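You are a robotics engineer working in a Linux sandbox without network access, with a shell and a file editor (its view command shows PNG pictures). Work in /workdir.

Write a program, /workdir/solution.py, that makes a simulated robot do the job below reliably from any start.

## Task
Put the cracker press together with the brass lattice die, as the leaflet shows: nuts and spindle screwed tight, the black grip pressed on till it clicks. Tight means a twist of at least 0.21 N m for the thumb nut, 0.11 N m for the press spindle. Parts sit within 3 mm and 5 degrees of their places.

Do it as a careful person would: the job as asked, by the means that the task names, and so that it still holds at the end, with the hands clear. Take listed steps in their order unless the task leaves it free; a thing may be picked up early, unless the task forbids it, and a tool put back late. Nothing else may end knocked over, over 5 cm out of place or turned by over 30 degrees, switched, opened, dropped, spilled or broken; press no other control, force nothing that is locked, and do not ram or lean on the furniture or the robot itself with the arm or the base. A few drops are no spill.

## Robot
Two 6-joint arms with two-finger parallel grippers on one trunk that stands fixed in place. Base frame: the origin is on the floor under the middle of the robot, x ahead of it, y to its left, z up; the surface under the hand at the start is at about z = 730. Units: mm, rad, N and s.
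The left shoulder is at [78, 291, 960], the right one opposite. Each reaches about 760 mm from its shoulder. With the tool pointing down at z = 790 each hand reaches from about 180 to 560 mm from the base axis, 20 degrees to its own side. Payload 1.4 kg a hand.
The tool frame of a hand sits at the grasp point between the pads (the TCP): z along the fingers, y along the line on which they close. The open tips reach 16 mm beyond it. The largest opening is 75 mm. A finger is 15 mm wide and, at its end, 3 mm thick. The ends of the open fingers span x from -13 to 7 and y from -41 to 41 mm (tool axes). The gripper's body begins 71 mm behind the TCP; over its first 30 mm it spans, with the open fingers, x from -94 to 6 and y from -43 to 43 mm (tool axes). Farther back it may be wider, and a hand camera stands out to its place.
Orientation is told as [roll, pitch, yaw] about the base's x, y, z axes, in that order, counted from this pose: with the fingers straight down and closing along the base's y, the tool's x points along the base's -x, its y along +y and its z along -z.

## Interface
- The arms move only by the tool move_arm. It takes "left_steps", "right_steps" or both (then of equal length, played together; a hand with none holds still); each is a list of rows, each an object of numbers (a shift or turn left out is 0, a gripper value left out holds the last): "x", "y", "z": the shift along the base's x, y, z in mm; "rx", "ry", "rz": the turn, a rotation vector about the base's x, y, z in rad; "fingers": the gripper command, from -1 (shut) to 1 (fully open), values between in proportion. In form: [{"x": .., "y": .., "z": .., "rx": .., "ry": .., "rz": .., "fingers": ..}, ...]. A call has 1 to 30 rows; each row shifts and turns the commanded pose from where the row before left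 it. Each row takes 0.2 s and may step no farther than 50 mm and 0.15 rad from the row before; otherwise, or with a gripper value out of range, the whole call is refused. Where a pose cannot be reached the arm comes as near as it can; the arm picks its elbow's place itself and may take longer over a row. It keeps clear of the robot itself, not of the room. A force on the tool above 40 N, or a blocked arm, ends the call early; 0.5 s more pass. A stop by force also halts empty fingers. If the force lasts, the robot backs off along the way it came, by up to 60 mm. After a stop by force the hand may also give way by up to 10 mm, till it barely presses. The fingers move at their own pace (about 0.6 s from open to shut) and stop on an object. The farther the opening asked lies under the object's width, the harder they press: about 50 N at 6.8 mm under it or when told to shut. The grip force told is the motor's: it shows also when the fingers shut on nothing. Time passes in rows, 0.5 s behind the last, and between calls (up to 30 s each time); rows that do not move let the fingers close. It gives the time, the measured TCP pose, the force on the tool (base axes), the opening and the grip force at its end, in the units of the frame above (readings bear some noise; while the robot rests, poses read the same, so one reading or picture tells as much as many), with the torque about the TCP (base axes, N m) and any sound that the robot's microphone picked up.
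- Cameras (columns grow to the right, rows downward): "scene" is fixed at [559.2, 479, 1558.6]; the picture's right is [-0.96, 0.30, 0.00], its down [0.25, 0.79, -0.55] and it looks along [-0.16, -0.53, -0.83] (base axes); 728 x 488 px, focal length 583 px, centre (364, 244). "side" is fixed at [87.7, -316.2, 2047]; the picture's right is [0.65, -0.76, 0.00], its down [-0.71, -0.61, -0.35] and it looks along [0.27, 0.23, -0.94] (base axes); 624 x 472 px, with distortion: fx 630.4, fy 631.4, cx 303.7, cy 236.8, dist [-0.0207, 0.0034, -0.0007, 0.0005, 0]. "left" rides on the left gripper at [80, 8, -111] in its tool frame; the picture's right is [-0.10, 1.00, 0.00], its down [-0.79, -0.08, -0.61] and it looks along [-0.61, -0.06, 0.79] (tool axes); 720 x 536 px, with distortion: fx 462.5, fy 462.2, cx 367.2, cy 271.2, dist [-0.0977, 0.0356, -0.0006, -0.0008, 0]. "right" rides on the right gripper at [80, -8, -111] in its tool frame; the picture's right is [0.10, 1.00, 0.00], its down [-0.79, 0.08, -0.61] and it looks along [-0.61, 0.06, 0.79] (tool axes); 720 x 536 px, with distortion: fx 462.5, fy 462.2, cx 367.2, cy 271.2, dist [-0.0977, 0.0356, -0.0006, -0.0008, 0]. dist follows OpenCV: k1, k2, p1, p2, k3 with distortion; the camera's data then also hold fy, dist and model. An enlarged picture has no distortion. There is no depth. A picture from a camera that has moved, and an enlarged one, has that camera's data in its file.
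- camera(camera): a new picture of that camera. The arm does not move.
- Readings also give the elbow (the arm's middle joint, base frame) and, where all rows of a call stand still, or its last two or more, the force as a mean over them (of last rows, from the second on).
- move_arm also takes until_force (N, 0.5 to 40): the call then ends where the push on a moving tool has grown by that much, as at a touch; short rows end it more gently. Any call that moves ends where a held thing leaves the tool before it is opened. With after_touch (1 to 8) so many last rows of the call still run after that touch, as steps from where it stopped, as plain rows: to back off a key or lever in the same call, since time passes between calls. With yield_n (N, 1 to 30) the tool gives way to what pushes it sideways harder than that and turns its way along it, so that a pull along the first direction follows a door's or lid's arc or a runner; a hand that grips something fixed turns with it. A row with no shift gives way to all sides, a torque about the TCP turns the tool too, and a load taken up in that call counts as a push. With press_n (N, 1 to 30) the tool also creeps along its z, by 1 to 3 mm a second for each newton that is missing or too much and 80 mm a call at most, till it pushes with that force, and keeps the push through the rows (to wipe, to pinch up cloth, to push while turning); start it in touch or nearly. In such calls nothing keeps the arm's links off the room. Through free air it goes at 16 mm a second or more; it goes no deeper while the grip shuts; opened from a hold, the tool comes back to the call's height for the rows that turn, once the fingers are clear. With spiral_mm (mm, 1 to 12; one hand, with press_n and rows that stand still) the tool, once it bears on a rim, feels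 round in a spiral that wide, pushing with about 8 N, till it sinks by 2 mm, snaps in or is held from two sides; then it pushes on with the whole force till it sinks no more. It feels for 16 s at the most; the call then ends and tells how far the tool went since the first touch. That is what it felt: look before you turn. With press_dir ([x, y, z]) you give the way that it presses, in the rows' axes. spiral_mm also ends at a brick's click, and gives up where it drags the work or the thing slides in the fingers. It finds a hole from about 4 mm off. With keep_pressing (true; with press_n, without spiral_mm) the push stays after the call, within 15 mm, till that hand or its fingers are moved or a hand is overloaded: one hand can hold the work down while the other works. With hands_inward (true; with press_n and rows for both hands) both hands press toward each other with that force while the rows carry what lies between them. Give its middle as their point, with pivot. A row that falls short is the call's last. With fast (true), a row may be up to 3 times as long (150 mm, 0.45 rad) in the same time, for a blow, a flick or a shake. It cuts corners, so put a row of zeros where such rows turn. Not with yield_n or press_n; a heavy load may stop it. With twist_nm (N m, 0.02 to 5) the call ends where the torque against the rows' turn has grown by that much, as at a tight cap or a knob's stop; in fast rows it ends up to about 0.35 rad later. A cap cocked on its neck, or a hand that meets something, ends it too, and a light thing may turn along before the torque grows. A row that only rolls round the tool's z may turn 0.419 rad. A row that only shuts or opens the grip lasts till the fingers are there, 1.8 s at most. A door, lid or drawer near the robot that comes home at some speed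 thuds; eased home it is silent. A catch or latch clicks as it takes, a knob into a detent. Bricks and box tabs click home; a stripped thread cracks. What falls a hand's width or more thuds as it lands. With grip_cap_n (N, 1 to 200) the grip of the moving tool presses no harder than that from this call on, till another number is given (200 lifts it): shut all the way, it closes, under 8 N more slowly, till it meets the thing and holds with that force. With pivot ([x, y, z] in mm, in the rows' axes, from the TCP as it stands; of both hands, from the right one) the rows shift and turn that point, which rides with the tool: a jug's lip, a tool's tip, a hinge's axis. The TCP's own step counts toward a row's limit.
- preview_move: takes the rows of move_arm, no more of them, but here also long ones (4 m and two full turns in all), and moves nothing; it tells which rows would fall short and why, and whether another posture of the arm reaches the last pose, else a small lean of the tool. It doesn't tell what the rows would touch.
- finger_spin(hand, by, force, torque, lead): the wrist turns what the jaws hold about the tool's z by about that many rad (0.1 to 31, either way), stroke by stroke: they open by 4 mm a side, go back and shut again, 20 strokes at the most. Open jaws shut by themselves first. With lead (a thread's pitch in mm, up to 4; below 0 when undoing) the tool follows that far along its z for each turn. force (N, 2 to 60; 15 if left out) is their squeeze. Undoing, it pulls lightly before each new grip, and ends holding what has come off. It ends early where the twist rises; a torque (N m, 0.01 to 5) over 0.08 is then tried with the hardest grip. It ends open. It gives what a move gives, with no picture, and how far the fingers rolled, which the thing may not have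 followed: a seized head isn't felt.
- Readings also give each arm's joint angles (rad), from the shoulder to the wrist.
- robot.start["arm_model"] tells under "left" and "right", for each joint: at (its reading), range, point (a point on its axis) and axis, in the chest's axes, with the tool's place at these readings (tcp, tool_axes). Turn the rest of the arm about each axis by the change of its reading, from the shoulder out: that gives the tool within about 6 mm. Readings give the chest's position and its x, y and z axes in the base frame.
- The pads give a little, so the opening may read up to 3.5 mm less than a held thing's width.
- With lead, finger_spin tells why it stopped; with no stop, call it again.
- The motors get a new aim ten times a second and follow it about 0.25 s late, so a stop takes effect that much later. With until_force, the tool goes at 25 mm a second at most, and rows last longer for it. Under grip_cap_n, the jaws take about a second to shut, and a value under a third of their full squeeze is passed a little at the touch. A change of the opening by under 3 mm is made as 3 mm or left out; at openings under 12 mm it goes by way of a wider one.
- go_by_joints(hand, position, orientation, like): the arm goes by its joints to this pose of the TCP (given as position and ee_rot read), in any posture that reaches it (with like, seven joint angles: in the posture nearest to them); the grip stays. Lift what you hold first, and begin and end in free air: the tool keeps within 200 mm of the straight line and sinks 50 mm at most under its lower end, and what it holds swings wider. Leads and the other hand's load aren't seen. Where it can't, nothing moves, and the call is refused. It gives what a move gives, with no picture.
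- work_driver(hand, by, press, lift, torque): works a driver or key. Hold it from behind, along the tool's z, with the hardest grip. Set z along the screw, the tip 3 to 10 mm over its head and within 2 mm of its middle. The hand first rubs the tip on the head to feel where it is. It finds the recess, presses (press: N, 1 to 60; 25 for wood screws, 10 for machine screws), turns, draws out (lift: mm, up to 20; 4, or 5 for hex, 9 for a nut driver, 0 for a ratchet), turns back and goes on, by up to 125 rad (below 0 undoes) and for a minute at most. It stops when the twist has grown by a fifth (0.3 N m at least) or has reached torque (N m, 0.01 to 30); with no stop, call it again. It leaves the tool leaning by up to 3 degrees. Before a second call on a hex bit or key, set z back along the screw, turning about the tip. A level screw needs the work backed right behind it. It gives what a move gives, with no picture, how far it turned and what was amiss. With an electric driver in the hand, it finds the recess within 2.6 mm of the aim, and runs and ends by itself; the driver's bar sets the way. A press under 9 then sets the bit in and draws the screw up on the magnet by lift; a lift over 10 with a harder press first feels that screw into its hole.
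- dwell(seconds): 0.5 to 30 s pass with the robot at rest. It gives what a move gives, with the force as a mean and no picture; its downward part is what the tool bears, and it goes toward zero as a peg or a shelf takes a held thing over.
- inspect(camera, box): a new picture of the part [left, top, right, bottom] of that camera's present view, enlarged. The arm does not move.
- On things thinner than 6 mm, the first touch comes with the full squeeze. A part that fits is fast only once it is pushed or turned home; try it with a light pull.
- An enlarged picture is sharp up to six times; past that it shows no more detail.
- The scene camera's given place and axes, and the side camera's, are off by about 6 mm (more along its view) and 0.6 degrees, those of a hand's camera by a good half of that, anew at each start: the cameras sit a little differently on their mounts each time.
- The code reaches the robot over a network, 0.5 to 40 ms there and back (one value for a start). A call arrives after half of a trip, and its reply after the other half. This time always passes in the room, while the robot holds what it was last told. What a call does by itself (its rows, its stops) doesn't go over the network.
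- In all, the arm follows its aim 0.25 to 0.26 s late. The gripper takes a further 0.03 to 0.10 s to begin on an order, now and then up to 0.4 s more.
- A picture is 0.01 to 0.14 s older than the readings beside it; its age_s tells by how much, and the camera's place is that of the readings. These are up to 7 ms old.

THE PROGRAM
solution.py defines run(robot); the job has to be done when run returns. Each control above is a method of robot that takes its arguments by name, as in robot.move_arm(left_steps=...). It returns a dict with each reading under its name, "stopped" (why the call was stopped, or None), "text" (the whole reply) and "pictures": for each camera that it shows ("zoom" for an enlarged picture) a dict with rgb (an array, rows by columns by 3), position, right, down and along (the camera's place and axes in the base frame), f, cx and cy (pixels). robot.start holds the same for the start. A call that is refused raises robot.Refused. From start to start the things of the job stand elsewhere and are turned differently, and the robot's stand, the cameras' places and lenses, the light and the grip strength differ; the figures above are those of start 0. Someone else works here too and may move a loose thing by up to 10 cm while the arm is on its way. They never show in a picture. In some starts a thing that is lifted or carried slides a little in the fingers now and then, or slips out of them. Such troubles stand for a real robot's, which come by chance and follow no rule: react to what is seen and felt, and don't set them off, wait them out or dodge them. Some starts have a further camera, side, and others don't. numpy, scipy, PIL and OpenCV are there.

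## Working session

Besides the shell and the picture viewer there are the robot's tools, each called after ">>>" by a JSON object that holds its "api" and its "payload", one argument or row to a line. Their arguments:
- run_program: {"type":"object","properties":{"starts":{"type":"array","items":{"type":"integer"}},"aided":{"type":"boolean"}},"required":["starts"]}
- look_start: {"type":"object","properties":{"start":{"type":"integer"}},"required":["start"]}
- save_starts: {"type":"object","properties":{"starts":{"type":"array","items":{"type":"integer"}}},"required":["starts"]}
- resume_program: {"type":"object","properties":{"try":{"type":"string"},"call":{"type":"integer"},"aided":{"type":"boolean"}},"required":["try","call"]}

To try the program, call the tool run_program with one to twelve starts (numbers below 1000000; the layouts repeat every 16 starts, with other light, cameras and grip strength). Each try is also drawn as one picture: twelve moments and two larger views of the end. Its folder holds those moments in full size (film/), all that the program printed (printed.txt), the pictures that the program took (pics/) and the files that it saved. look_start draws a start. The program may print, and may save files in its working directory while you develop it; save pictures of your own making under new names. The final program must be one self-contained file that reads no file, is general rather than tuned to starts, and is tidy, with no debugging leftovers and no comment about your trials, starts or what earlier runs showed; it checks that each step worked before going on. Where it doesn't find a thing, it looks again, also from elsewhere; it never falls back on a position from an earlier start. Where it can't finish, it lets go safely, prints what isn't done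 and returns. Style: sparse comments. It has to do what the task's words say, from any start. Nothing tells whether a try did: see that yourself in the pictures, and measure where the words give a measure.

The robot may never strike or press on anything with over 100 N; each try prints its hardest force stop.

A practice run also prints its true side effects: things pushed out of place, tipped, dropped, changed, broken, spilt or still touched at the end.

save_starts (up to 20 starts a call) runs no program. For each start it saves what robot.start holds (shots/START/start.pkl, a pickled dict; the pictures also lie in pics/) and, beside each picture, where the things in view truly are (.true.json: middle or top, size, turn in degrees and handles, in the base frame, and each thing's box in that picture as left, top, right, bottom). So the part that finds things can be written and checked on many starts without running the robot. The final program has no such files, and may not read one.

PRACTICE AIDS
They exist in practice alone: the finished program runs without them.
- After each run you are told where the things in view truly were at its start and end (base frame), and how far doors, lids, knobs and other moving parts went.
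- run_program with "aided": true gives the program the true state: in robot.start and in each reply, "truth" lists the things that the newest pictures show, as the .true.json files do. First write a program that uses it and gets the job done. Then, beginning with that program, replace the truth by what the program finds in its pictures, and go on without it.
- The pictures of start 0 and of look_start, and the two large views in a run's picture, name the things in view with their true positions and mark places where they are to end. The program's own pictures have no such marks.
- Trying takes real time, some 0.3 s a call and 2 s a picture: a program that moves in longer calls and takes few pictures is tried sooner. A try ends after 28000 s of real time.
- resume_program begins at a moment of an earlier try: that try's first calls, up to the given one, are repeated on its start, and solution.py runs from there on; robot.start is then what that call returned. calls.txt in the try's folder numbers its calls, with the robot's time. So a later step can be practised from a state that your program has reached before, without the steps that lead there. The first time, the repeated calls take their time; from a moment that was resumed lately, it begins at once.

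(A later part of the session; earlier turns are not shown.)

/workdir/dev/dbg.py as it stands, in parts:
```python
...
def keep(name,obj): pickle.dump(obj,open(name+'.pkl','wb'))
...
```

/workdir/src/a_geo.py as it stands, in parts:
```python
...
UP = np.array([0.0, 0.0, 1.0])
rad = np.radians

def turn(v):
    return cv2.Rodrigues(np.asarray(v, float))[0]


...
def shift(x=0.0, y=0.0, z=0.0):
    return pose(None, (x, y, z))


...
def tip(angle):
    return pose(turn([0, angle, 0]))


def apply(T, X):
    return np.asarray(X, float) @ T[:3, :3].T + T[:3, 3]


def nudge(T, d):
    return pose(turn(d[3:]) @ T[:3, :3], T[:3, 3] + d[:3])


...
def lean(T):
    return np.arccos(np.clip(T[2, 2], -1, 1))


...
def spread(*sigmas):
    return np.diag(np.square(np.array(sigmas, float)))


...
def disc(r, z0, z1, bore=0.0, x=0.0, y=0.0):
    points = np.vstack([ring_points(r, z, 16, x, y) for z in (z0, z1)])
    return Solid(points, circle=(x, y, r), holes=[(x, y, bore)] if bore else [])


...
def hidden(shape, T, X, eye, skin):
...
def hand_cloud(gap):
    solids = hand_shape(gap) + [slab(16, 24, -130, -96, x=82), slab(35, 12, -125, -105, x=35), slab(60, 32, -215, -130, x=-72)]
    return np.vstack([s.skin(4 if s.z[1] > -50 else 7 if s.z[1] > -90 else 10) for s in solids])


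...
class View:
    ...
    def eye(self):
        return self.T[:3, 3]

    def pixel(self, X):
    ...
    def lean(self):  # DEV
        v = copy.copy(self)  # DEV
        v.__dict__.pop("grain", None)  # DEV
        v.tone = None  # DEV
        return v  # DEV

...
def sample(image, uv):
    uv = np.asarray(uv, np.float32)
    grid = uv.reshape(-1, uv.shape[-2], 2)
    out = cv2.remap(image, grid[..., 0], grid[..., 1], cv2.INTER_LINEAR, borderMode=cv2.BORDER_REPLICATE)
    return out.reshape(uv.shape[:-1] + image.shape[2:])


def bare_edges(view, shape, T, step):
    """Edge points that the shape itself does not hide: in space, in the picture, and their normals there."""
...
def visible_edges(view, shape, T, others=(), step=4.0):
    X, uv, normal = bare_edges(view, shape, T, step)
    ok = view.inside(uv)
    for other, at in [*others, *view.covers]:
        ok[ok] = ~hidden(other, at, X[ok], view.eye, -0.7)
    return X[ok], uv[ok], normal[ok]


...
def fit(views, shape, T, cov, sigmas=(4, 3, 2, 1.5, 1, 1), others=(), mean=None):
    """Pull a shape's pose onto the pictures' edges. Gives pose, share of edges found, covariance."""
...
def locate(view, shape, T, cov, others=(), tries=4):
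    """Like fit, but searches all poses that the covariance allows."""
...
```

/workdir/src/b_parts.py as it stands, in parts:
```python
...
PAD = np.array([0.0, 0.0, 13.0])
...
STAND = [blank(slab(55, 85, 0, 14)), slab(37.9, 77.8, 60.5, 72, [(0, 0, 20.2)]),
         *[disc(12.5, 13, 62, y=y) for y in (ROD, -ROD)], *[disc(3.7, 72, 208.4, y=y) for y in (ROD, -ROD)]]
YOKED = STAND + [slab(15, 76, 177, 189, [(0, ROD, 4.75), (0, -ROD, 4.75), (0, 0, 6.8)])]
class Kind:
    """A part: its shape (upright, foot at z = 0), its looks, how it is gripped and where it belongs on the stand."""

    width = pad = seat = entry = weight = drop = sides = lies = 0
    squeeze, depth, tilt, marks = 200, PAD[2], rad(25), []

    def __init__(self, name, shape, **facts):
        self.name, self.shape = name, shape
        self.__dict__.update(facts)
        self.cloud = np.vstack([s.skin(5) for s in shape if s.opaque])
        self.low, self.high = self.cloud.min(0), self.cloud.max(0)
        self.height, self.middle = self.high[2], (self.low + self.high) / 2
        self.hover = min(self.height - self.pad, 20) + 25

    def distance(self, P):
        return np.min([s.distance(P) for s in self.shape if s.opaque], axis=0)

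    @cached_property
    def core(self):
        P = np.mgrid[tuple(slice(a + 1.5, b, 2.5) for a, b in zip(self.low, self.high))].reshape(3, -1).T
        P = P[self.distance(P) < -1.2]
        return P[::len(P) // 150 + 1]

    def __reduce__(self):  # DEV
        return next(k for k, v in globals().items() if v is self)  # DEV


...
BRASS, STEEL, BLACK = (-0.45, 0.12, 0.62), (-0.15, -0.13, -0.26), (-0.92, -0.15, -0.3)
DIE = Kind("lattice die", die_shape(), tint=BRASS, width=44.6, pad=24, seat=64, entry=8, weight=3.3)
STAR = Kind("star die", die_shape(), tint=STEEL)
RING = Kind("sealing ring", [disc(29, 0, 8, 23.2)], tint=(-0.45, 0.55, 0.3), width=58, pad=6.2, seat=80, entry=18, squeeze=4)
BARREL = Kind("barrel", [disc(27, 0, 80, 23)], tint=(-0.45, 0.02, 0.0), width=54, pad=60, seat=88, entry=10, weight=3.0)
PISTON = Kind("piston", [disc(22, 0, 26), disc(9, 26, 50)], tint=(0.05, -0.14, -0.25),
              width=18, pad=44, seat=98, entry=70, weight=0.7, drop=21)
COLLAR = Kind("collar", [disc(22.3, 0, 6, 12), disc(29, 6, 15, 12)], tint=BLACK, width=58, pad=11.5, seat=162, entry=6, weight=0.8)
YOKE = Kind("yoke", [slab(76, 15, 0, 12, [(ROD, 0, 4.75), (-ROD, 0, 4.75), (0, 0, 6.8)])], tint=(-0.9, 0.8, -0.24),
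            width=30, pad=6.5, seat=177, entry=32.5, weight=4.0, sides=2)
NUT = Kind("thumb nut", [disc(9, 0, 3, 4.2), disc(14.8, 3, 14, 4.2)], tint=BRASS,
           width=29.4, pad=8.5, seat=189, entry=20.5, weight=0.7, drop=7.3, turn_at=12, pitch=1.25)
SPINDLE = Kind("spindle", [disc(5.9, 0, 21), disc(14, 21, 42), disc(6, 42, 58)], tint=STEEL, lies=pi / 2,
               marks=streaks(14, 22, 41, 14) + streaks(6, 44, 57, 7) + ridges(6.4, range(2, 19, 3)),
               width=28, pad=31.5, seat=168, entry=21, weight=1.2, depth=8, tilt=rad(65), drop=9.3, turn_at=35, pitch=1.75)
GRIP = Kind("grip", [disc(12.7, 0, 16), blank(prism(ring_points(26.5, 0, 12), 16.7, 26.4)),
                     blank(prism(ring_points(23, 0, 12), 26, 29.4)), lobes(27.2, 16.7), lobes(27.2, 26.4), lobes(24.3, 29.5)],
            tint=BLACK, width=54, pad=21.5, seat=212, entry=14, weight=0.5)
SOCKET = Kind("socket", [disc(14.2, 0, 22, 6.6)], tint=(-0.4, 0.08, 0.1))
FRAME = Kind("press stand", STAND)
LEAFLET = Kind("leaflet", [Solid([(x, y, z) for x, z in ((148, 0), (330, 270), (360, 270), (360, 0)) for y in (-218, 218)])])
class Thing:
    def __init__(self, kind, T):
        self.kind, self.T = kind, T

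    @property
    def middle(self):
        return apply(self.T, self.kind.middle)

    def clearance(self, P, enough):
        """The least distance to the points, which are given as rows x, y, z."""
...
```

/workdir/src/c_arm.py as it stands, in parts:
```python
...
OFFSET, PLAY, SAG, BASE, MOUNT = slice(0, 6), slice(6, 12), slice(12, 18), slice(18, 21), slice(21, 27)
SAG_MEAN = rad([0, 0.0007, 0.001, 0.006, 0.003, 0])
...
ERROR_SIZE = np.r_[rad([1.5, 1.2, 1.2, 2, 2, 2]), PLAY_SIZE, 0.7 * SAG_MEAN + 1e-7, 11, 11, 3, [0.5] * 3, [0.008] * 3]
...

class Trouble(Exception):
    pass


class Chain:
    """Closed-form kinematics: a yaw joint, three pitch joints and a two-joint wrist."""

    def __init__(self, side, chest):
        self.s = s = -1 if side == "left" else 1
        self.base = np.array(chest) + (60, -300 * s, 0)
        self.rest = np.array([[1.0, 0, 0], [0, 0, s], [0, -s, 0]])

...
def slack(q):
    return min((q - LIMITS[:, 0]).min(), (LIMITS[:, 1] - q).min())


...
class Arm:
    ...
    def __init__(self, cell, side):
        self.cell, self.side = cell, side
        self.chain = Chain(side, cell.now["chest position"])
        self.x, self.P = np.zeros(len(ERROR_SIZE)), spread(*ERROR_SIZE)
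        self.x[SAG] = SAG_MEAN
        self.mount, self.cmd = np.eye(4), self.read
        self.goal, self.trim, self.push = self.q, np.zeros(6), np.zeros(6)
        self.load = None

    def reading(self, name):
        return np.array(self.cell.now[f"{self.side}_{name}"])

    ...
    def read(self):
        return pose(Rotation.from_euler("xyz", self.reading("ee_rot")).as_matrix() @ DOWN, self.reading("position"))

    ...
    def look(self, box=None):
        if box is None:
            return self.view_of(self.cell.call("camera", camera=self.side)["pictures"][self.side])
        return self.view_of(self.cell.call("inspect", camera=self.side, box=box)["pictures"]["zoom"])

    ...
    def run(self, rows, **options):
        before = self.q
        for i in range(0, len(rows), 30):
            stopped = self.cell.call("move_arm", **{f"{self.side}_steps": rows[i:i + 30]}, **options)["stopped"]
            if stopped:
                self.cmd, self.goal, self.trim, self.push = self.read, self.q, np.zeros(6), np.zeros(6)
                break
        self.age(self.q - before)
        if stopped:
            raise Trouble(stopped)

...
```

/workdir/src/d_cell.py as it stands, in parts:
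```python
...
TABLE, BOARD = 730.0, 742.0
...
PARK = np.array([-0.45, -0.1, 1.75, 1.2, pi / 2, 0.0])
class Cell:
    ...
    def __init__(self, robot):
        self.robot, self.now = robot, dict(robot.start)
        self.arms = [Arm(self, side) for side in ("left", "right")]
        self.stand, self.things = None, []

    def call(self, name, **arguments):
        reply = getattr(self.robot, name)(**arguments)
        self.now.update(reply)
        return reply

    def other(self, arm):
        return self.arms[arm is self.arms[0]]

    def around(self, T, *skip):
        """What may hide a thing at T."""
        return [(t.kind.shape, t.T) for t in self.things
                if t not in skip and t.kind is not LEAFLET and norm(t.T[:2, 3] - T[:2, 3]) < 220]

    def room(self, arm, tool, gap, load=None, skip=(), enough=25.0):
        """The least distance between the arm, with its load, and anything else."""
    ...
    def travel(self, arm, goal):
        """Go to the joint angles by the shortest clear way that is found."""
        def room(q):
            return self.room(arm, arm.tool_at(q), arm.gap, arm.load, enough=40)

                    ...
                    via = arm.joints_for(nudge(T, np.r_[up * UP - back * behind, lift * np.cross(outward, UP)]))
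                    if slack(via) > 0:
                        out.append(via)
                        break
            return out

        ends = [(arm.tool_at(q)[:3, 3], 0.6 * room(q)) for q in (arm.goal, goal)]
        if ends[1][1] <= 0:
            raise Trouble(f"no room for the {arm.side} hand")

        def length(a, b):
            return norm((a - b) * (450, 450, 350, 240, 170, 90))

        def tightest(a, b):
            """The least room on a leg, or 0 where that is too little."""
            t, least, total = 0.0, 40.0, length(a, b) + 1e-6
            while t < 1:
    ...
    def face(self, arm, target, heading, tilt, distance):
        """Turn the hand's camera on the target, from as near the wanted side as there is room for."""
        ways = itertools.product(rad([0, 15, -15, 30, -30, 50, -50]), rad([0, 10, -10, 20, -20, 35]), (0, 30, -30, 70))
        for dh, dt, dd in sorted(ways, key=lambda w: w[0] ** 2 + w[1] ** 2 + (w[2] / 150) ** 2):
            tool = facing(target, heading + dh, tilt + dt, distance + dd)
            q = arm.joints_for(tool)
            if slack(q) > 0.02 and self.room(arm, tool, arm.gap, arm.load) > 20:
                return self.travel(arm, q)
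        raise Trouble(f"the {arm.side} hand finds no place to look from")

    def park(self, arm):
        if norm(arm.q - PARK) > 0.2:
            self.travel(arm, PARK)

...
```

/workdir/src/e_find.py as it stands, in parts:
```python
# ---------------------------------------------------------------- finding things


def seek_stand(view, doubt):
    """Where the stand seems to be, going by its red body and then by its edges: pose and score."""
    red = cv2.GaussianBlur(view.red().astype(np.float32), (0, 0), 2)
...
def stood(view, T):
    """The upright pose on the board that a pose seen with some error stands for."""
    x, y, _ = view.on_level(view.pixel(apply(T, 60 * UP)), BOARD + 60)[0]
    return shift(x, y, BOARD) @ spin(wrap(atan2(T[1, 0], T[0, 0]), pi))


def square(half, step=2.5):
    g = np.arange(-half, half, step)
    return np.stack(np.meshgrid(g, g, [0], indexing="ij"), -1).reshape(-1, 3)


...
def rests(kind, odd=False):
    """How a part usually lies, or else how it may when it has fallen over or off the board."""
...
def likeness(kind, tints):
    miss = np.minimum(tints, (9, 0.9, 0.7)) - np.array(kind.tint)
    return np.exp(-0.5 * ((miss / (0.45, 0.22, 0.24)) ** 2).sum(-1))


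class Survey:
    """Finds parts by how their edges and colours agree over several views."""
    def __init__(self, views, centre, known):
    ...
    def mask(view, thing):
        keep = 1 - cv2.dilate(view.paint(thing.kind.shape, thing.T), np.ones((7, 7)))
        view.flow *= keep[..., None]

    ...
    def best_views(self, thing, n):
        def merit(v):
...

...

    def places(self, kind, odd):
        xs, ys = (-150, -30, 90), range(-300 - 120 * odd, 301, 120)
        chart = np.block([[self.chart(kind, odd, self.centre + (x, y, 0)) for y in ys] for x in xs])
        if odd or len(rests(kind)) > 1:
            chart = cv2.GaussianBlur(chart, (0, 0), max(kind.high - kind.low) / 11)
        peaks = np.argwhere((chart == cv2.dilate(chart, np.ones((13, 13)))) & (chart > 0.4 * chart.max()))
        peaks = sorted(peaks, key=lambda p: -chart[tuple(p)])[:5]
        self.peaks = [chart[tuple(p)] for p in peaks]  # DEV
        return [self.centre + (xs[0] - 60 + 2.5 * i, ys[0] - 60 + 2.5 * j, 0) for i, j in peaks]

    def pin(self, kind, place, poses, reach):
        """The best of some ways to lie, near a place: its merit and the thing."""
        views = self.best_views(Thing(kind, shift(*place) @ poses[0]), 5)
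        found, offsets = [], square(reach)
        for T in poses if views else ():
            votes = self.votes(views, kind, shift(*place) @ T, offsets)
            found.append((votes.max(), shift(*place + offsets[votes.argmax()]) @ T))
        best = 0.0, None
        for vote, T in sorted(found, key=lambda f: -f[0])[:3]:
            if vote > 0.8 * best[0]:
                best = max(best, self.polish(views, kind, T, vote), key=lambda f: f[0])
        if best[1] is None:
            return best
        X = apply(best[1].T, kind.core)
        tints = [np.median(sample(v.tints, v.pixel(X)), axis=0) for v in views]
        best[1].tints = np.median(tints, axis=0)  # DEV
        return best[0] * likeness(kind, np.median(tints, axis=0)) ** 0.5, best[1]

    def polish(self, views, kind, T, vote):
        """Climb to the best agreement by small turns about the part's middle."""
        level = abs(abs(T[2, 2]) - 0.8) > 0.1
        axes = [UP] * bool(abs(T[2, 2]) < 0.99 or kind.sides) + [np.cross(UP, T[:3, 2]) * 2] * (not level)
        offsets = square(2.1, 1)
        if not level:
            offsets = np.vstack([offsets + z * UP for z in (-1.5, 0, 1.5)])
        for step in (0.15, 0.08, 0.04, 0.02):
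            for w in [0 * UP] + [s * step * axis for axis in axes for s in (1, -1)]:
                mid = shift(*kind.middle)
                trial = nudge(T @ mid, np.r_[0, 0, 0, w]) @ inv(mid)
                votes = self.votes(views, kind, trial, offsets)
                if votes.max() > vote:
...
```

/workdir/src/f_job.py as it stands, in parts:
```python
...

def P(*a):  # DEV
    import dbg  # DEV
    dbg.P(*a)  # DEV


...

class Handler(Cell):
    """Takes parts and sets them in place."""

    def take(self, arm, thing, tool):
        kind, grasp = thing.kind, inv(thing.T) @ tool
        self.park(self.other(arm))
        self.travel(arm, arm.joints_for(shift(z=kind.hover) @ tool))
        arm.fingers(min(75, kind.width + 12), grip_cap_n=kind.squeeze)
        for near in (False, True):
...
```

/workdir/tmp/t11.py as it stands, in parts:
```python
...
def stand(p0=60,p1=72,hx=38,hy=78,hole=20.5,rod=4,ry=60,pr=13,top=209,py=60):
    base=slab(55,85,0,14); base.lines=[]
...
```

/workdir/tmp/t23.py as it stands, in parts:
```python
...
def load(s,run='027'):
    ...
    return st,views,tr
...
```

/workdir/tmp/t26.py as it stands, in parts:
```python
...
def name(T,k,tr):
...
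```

```bash
cd /workdir; python3 - <<'E'
p='src/e_find.py'; s=open(p).read()
s=s[:s.index("    def places(self")]+'''    def places(self, kind, odd):
        xs, ys = (-140, -20, 100), range(-300 - 120 * odd, 301, 120)
        chart = np.block([[self.chart(kind, odd, self.centre + (x, y, 0)) for y in ys] for x in xs])
        if odd or len(rests(kind)) > 1:
            chart = cv2.GaussianBlur(chart, (0, 0), kind.size / 11)
        peaks = np.argwhere((chart == cv2.dilate(chart, np.ones((13, 13)))) & (chart > 0.4 * chart.max()))
        peaks = sorted(peaks, key=lambda p: -chart[tuple(p)])[:6]
        return [self.centre + (xs[0] - 60 + 2.5 * i, ys[0] - 60 + 2.5 * j, 0) for i, j in peaks]

    def pin(self, kind, poses, reach):
        """The likeliest of some poses, each within reach of where it is given, as a thing with its merit."""
        views, offsets, found = self.best_views(Thing(kind, poses[0]), 5), square(reach), []
        if not views:
            return Thing(kind, poses[0])
        for T in poses:
            votes = self.votes(views, kind, T, offsets)
            found.append((votes.max(), shift(*offsets[votes.argmax()]) @ T))
        found.sort(key=lambda f: -f[0])
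        thing = max((self.polish(views, kind, T) for vote, T in found[:3] if vote >= found[0][0] - 0.2), key=lambda t: t.merit)
        if kind is SPINDLE and threaded_end(views, thing.T) > 0:
            thing = self.polish(views, kind, thing.T @ shift(z=63) @ tip(pi))
        tints = [np.median(sample(v.tints, v.pixel(apply(thing.T, kind.core))), axis=0) for v in views]
        thing.merit *= likeness(kind, np.median(tints, axis=0)) ** 0.5
        return thing

    def polish(self, views, kind, T):
        """Climb to the best agreement by small turns about the part's middle."""
        askew, mid = 0.1 < abs(T[2, 2]) < 0.99, shift(*kind.middle)
        axes = [UP] * (abs(T[2, 2]) < 0.99 or kind in (YOKE, GRIP)) + [2 * np.cross(UP, T[:3, 2])] * askew
        offsets, vote = np.vstack([square(2.1, 1) + z * UP for z in ((-1.5, 0, 1.5) if askew else (0,))]), 0
        for step in (0.3, 0.15, 0.08, 0.04, 0.02):
            for w in [0 * UP] + [s * step * axis for axis in axes for s in (1, -1)]:
                trial = nudge(T @ mid, np.r_[0, 0, 0, w]) @ inv(mid)
                votes = self.votes(views, kind, trial, offsets)
                if votes.max() > vote:
                    vote, T = votes.max(), shift(*offsets[votes.argmax()]) @ trial
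        others = [(t.kind.shape, t.T) for t in self.known if norm(t.middle - T[:3, 3]) < 220]
        outline_found = np.median([fit([v], kind.shape, T, spread(1.5, 1.5, 1, 0.02, 0.02, 0.03), (3, 2, 1.5, 1), others)[1]
                                   for v in views[:3]])
        return Thing(kind, T, np.sqrt(vote * outline_found))

    def search(self, kind):
        best = Thing(kind, np.eye(4))
        for odd in (False, True):
            poses = rests(kind) + rests(kind, True) * odd
            for place in self.places(kind, odd):
                thing = self.pin(kind, [shift(*place) @ T for T in poses], 6 if len(poses) == 1 else 0.45 * kind.size)
                if thing.merit > best.merit and not any(thing.overlaps(t) for t in self.known):
                    best = thing
            if best.merit > 1.6 * kind.least:
                break
        if best.merit > kind.least:
            self.known.append(best)
            for v in self.views:
                self.mask(v, best)
            return best


def threaded_end(views, T):
    """Below 0 if the spindle's lower end is the one that shows stripes across it."""
    stripes = []
    for z0 in (6.5, 44.5):
        steps = []
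        for v in views:
            x, y, _ = apply(inv(T), v.eye)
            X = apply(T, [[(5.8 * cos(a), 5.8 * sin(a), z) for z in z0 + np.arange(0, 11.5, 0.5)]
                          for a in atan2(y, x) + np.linspace(-0.7, 0.7, 5)])
            shown = ~hidden(SPINDLE.shape[1:2], T, X.reshape(-1, 3), v.eye, -1.5).reshape(X.shape[:2])
            shown &= sample(v.flow, v.pixel(X))[..., 2] > 0.5
            tone = sample(v.tone, v.pixel(X)).mean(2)
            steps += list(abs(2 * tone[:, 3:-3] - tone[:, :-6] - tone[:, 6:])[shown[:, :-6] & shown[:, 6:]])
        stripes.append(np.median(steps) if len(steps) > 20 else 4.0)
    return np.log((stripes[1] + 0.5) / (stripes[0] + 0.5))


class Finder(Cell):
    """Keeps track of the stand and the loose parts."""

    def find_stand(self):
        def pictures():
            fixed = [c for c in ("scene", "side") if c in self.robot.start["pictures"]]
            yield from (View(self.robot.start["pictures"][c]) for c in fixed)
            for arm in self.arms:
                self.park(arm)
            yield from (View(self.call("camera", camera=c)["pictures"][c]) for c in fixed)
            for arm in self.arms:
                self.travel(arm, PARK * (-1, 1, 1, 1, 1, 1))
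                yield arm.look()
                self.park(arm)

        for view in pictures():
            T, score = seek_stand(view, spread(4, 4, 8, 0.01, 0.01, 0.01))
            if score > 0.6:
                self.stand = stood(view, T)
                self.centre = self.stand[:3, 3].copy()
                self.fixed = [Thing(FRAME, self.stand), Thing(LEAFLET, shift(*self.centre))]
                return
        raise Trouble("the stand is nowhere to be seen")

    def anchor(self, arm, view, *others):
        """Correct the arm's errors by how the view shows the stand."""
        yoked = any(t.kind is YOKE for t in self.fixed)
        hiding = self.around(self.stand, *[t for t in self.fixed if t.kind in (FRAME, YOKE)])
        return arm.anchor(view, YOKED if yoked else STAND, self.stand, hiding + list(others))

    def peer(self, arm, target, swing, tilt, distance):
        """Look at a point, from a side that is swung so far from the arm's own."""
        x, y, _ = target - arm.chain.base
        self.face(arm, target, atan2(y, x) + rad(swing), rad(tilt), distance)
        view = arm.look()
        view.anchored = self.anchor(arm, view)
        return view

    def tour(self, arm, stops):
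        views = []
        self.park(self.other(arm))
        for stop in stops:
            try:
                views.append(self.peer(arm, *stop))
            except NoWay:
                pass
        return views

    def calibrate(self, arm):
        views = []
        for _ in range(3):
            views += self.tour(arm, [(self.centre + 90 * UP, *way) for way in
                                     ((0, 20, 330), (35, 35, 300), (-35, 35, 300), (0, 50, 270), (0, 10, 270))])
            P("calibrate", arm.side, np.round([v.anchored for v in views], 2), np.degrees(arm.x[OFFSET]), arm.x[BASE])  # DEV
            if sum(v.anchored > 0.6 for v in views[-5:]) >= 3:
                return [v for v in views[-5:] if v.anchored > 0.6]
            arm.forget()
        raise Trouble(f"the {arm.side} hand cannot make out the stand")

    def survey(self, views=()):
        """Find all parts that are still loose, looking from more places while one is missing."""
        views = list(views)
        for swing, spots in ((0, NEAR), (35, NEAR + FAR), (-35, NEAR + FAR)):
            for arm in self.arms:
                views += self.tour(arm, [(self.centre + (x, -arm.chain.s * y, 10), swing, 5, 310) for x, y in spots])
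            survey = Survey(views, self.centre, self.fixed)
            self.loose = [t for t in map(survey.search, self.wanted) if t]
            P("survey", [(t.kind.name[-6:], round(float(t.merit), 2), *self.where(t)) for t in self.loose])  # DEV
            self.stash("survey", (self.stand, self.fixed, self.loose, [v.lean() for v in views]))  # DEV
            if len(self.loose) == len(self.wanted):
                return

    def examine(self, arm, thing):
        """Look at a loose part from close by and mend its pose; whether it and its neighbours are still there."""
        kind, tricky = thing.kind, thing.kind in (NUT, SPINDLE) or thing.T[2, 2] < 0.99
        ways = ((35, 15), (-35, 15), (0, -5)) if tricky else ((0, 5),)
        views = self.tour(arm, [(thing.middle, swing, tilt, 250 + thing.kind.height / 2) for swing, tilt in ways])
        poses = [thing.T] + [shift(*thing.middle[:2], BOARD) @ T for T in rests(kind) + rests(kind, True)] * tricky
        seen = Survey(views, self.centre, [t for t in self.things if t is not thing]).pin(kind, poses, 8)
        gone = [t for t in self.loose if t is not thing and any(self.missed(v, t) for v in views)]
        P("examine", kind.name, round(seen.merit, 2), self.where(seen), "gone", [t.kind.name for t in gone])  # DEV
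        self.stash("examine", (self.stand, self.fixed, [seen] + self.loose, [v.lean() for v in views]))  # DEV
        if seen.merit > kind.least:
            thing.T = seen.T
        return seen.merit > kind.least, not gone

    def missed(self, view, thing):
        """Whether a thing should show plainly in a view and does not."""
        shape, others = thing.kind.shape, self.around(thing.T, thing)
        if norm(view.eye - thing.middle) > 420:
            return False
        if len(visible_edges(view, shape, thing.T, others)[0]) < 0.85 * len(bare_edges(view, shape, thing.T, 4)[0]):
            return False
        return locate(view, shape, thing.T, spread(2.5, 2.5, 1, 0.03, 0.03, 0.08), others, 2)[1] < 0.2

    def stash(self, name, data):  # DEV
        import dbg  # DEV
        dbg.keep(f"s{self.robot.n:03d}_{name}", data)  # DEV

    def where(self, thing):  # DEV
        return [int(x) for x in np.round(thing.middle - self.centre)] + [int(np.degrees(lean(thing.T)))]  # DEV
'''
s=s.replace('''# ---------------------------------------------------------------- finding things
''','''# ---------------------------------------------------------------- finding things

NEAR = [(-130, 90), (-100, 260), (60, 250), (100, 90)]
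FAR = [(-130, 0), (-100, 380), (80, 380), (110, 0)]
''')
open(p,'w').write(s)

p='src/b_parts.py'; s=open(p).read()
s=s.replace("squeeze, depth, tilt, marks = 200, PAD[2], rad(25), []","squeeze, depth, tilt, marks, least = 200, PAD[2], rad(25), [], 0.4")
s=s.replace("        self.hover =","        self.size = max(self.high - self.low)\n        self.hover =")
s=s.replace("tint=STEEL, lies=pi / 2,","tint=STEEL, lies=pi / 2, least=0.3,")
s=s.replace("tint=BLACK, width=54, pad=21.5","tint=BLACK, least=0.35, width=54, pad=21.5")
s=s.replace("disc(14.8, 3, 14, 4.2)], tint=BRASS,","disc(14.8, 3, 14, 4.2)], tint=BRASS, least=0.35,")
s=s.replace('''    def __init__(self, kind, T):
        self.kind, self.T = kind, T
''','''    def __init__(self, kind, T, merit=0.0):
        self.kind, self.T, self.merit = kind, T, merit
''')
s+='''
    def overlaps(self, other):
        return other.clearance(apply(self.T, self.kind.cloud).T, 0) < -3.5
'''
open(p,'w').write(s)

p='src/c_arm.py'; s=open(p).read()
s=s.replace('''class Trouble(Exception):
    pass
''','''class Trouble(Exception):
    """A step did not work."""


class NoWay(Trouble):
    """A move was not begun for want of room."""


class Stopped(Trouble):
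    """The robot ended a move early."""
''')
s=s.replace("raise Trouble(stopped)","raise Stopped(stopped)")
s=s.replace('''        self.x, self.P = np.zeros(len(ERROR_SIZE)), spread(*ERROR_SIZE)
        self.x[SAG] = SAG_MEAN
        self.mount''','''        self.forget()
        self.mount''')
s=s.replace('''    def reading(self''','''    def forget(self):
        self.x, self.P = np.zeros(len(ERROR_SIZE)), spread(*ERROR_SIZE)
        self.x[SAG] = SAG_MEAN

    def reading(self''')
open(p,'w').write(s)

p='src/d_cell.py'; s=open(p).read()
s=s.replace('raise Trouble(','raise NoWay(')
s=s.replace("        self.stand, self.things = None, []\n","""        self.stand, self.fixed, self.loose, self.heard = None, [], [], []

    @property
    def things(self):
        return self.fixed + self.loose
""")
s=s.replace("        self.now.update(reply)\n","        self.now.update(reply)\n        self.heard += [str(reply[\"heard\"])] if reply.get(\"heard\") else []\n")
s=s.replace("            if slack(q) > 0.02 and self.room(arm, tool, arm.gap, arm.load) > 20:","            lowest = apply(tool, hand_cloud(75))[:, 2].min()\n            if slack(q) > 0.02 and lowest > BOARD + 92 and self.room(arm, tool, arm.gap, arm.load) > 20:")
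open(p,'w').write(s)

p='src/a_geo.py'; s=open(p).read()
s=s.replace("""        v.tone = None  # DEV
""","""        v.tone = v.flow = v.busy = v.tints = None  # DEV
""")
open(p,'w').write(s)
E
python3 - <<'E'
import re
p='/workdir/src/f_job.py'; s=open(p).read()
i=s.index("def P(*a)"); j=s.index("class Handler")
dev=s[i:j]; open(p,'w').write(s[:i]+s[j:])
p='/workdir/src/a_geo.py'; s=open(p).read()
open(p,'w').write(s.replace("def turn(v):",dev+"def turn(v):",1))
E
python3 build.py
cat > tmp/t28.py <<'E'
from t26 import *
for s in map(int,sys.argv[1:]):
    st,views,tr=load(s); t0=time.time()
    S=Survey(views,st[:3,3],[Thing(FRAME,st),Thing(LEAFLET,st)])
    got=[S.search(k) for k in (BARREL,RING,PISTON,COLLAR,DIE,STAR,GRIP,YOKE,SOCKET,NUT,NUT,SPINDLE)]
    print(s,*[f"{t.merit:.2f}:{name(t.T,t.kind,tr)}"+(f"/{np.degrees(lean(t.T)):.0f}" if lean(t.T)>.1 else '') if t else None for t in got],round(time.time()-t0,1))
    t0=time.time()
    print('   ghosts',*[(k.name,round(t.merit,2),t.middle-st[:3,3]) for k in (BARREL,RING,PISTON,COLLAR,DIE,GRIP,YOKE,NUT,SPINDLE) if (t:=S.search(k))],round(time.time()-t0,1))
E
cd tmp; python3 t28.py 17 23 16 > o1 & python3 t28.py 30 20 28; wait; cat o1
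```

```text
Traceback (most recent call last):
  File "/workdir/tmp/t28.py", line 5, in <module>
    got=[S.search(k) for k in (BARREL,RING,PISTON,COLLAR,DIE,STAR,GRIP,YOKE,SOCKET,NUT,NUT,SPINDLE)]
         ~~~~~~~~^^^
  File "/workdir/dev/core.py", line 1144, in search
    thing = self.pin(kind, [shift(*place) @ T for T in poses], 6 if len(poses) == 1 else 0.45 * kind.size)
  File "/workdir/dev/core.py", line 1116, in pin
    thing = max((self.polish(views, kind, T) for vote, T in found[:3] if vote >= found[0][0] - 0.2), key=lambda t: t.merit)
  File "/workdir/dev/core.py", line 1116, in <genexpr>
    thing = max((self.polish(views, kind, T) for vote, T in found[:3] if vote >= found[0][0] - 0.2), key=lambda t: t.merit)
                 ~~~~~~~~~~~^^^^^^^^^^^^^^^^
  File "/workdir/dev/core.py", line 1126, in polish
    axes = [UP] * (abs(T[2, 2]) < 0.99 or kind in (YOKE, GRIP)) + [2 * np.cross(UP, T[:3, 2])] * askew
                                                                  ~~~~~~~~~~~~~~~~~~~~~~~~~~~~~^~~~~~~
TypeError: can't multiply sequence by non-int of type 'numpy.bool'
Traceback (most recent call last):
  File "/workdir/tmp/t28.py", line 5, in <module>
    got=[S.search(k) for k in (BARREL,RING,PISTON,COLLAR,DIE,STAR,GRIP,YOKE,SOCKET,NUT,NUT,SPINDLE)]
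         ~~~~~~~~^^^
  File "/workdir/dev/core.py", line 1144, in search
    thing = self.pin(kind, [shift(*place) @ T for T in poses], 6 if len(poses) == 1 else 0.45 * kind.size)
  File "/workdir/dev/core.py", line 1116, in pin
    thing = max((self.polish(views, kind, T) for vote, T in found[:3] if vote >= found[0][0] - 0.2), key=lambda t: t.merit)
  File "/workdir/dev/core.py", line 1116, in <genexpr>
    thing = max((self.polish(views, kind, T) for vote, T in found[:3] if vote >= found[0][0] - 0.2), key=lambda t: t.merit)
                 ~~~~~~~~~~~^^^^^^^^^^^^^^^^
  File "/workdir/dev/core.py", line 1126, in polish
    axes = [UP] * (abs(T[2, 2]) < 0.99 or kind in (YOKE, GRIP)) + [2 * np.cross(UP, T[:3, 2])] * askew
                                                                  ~~~~~~~~~~~~~~~~~~~~~~~~~~~~~^~~~~~~
TypeError: can't multiply sequence by non-int of type 'numpy.bool'
```

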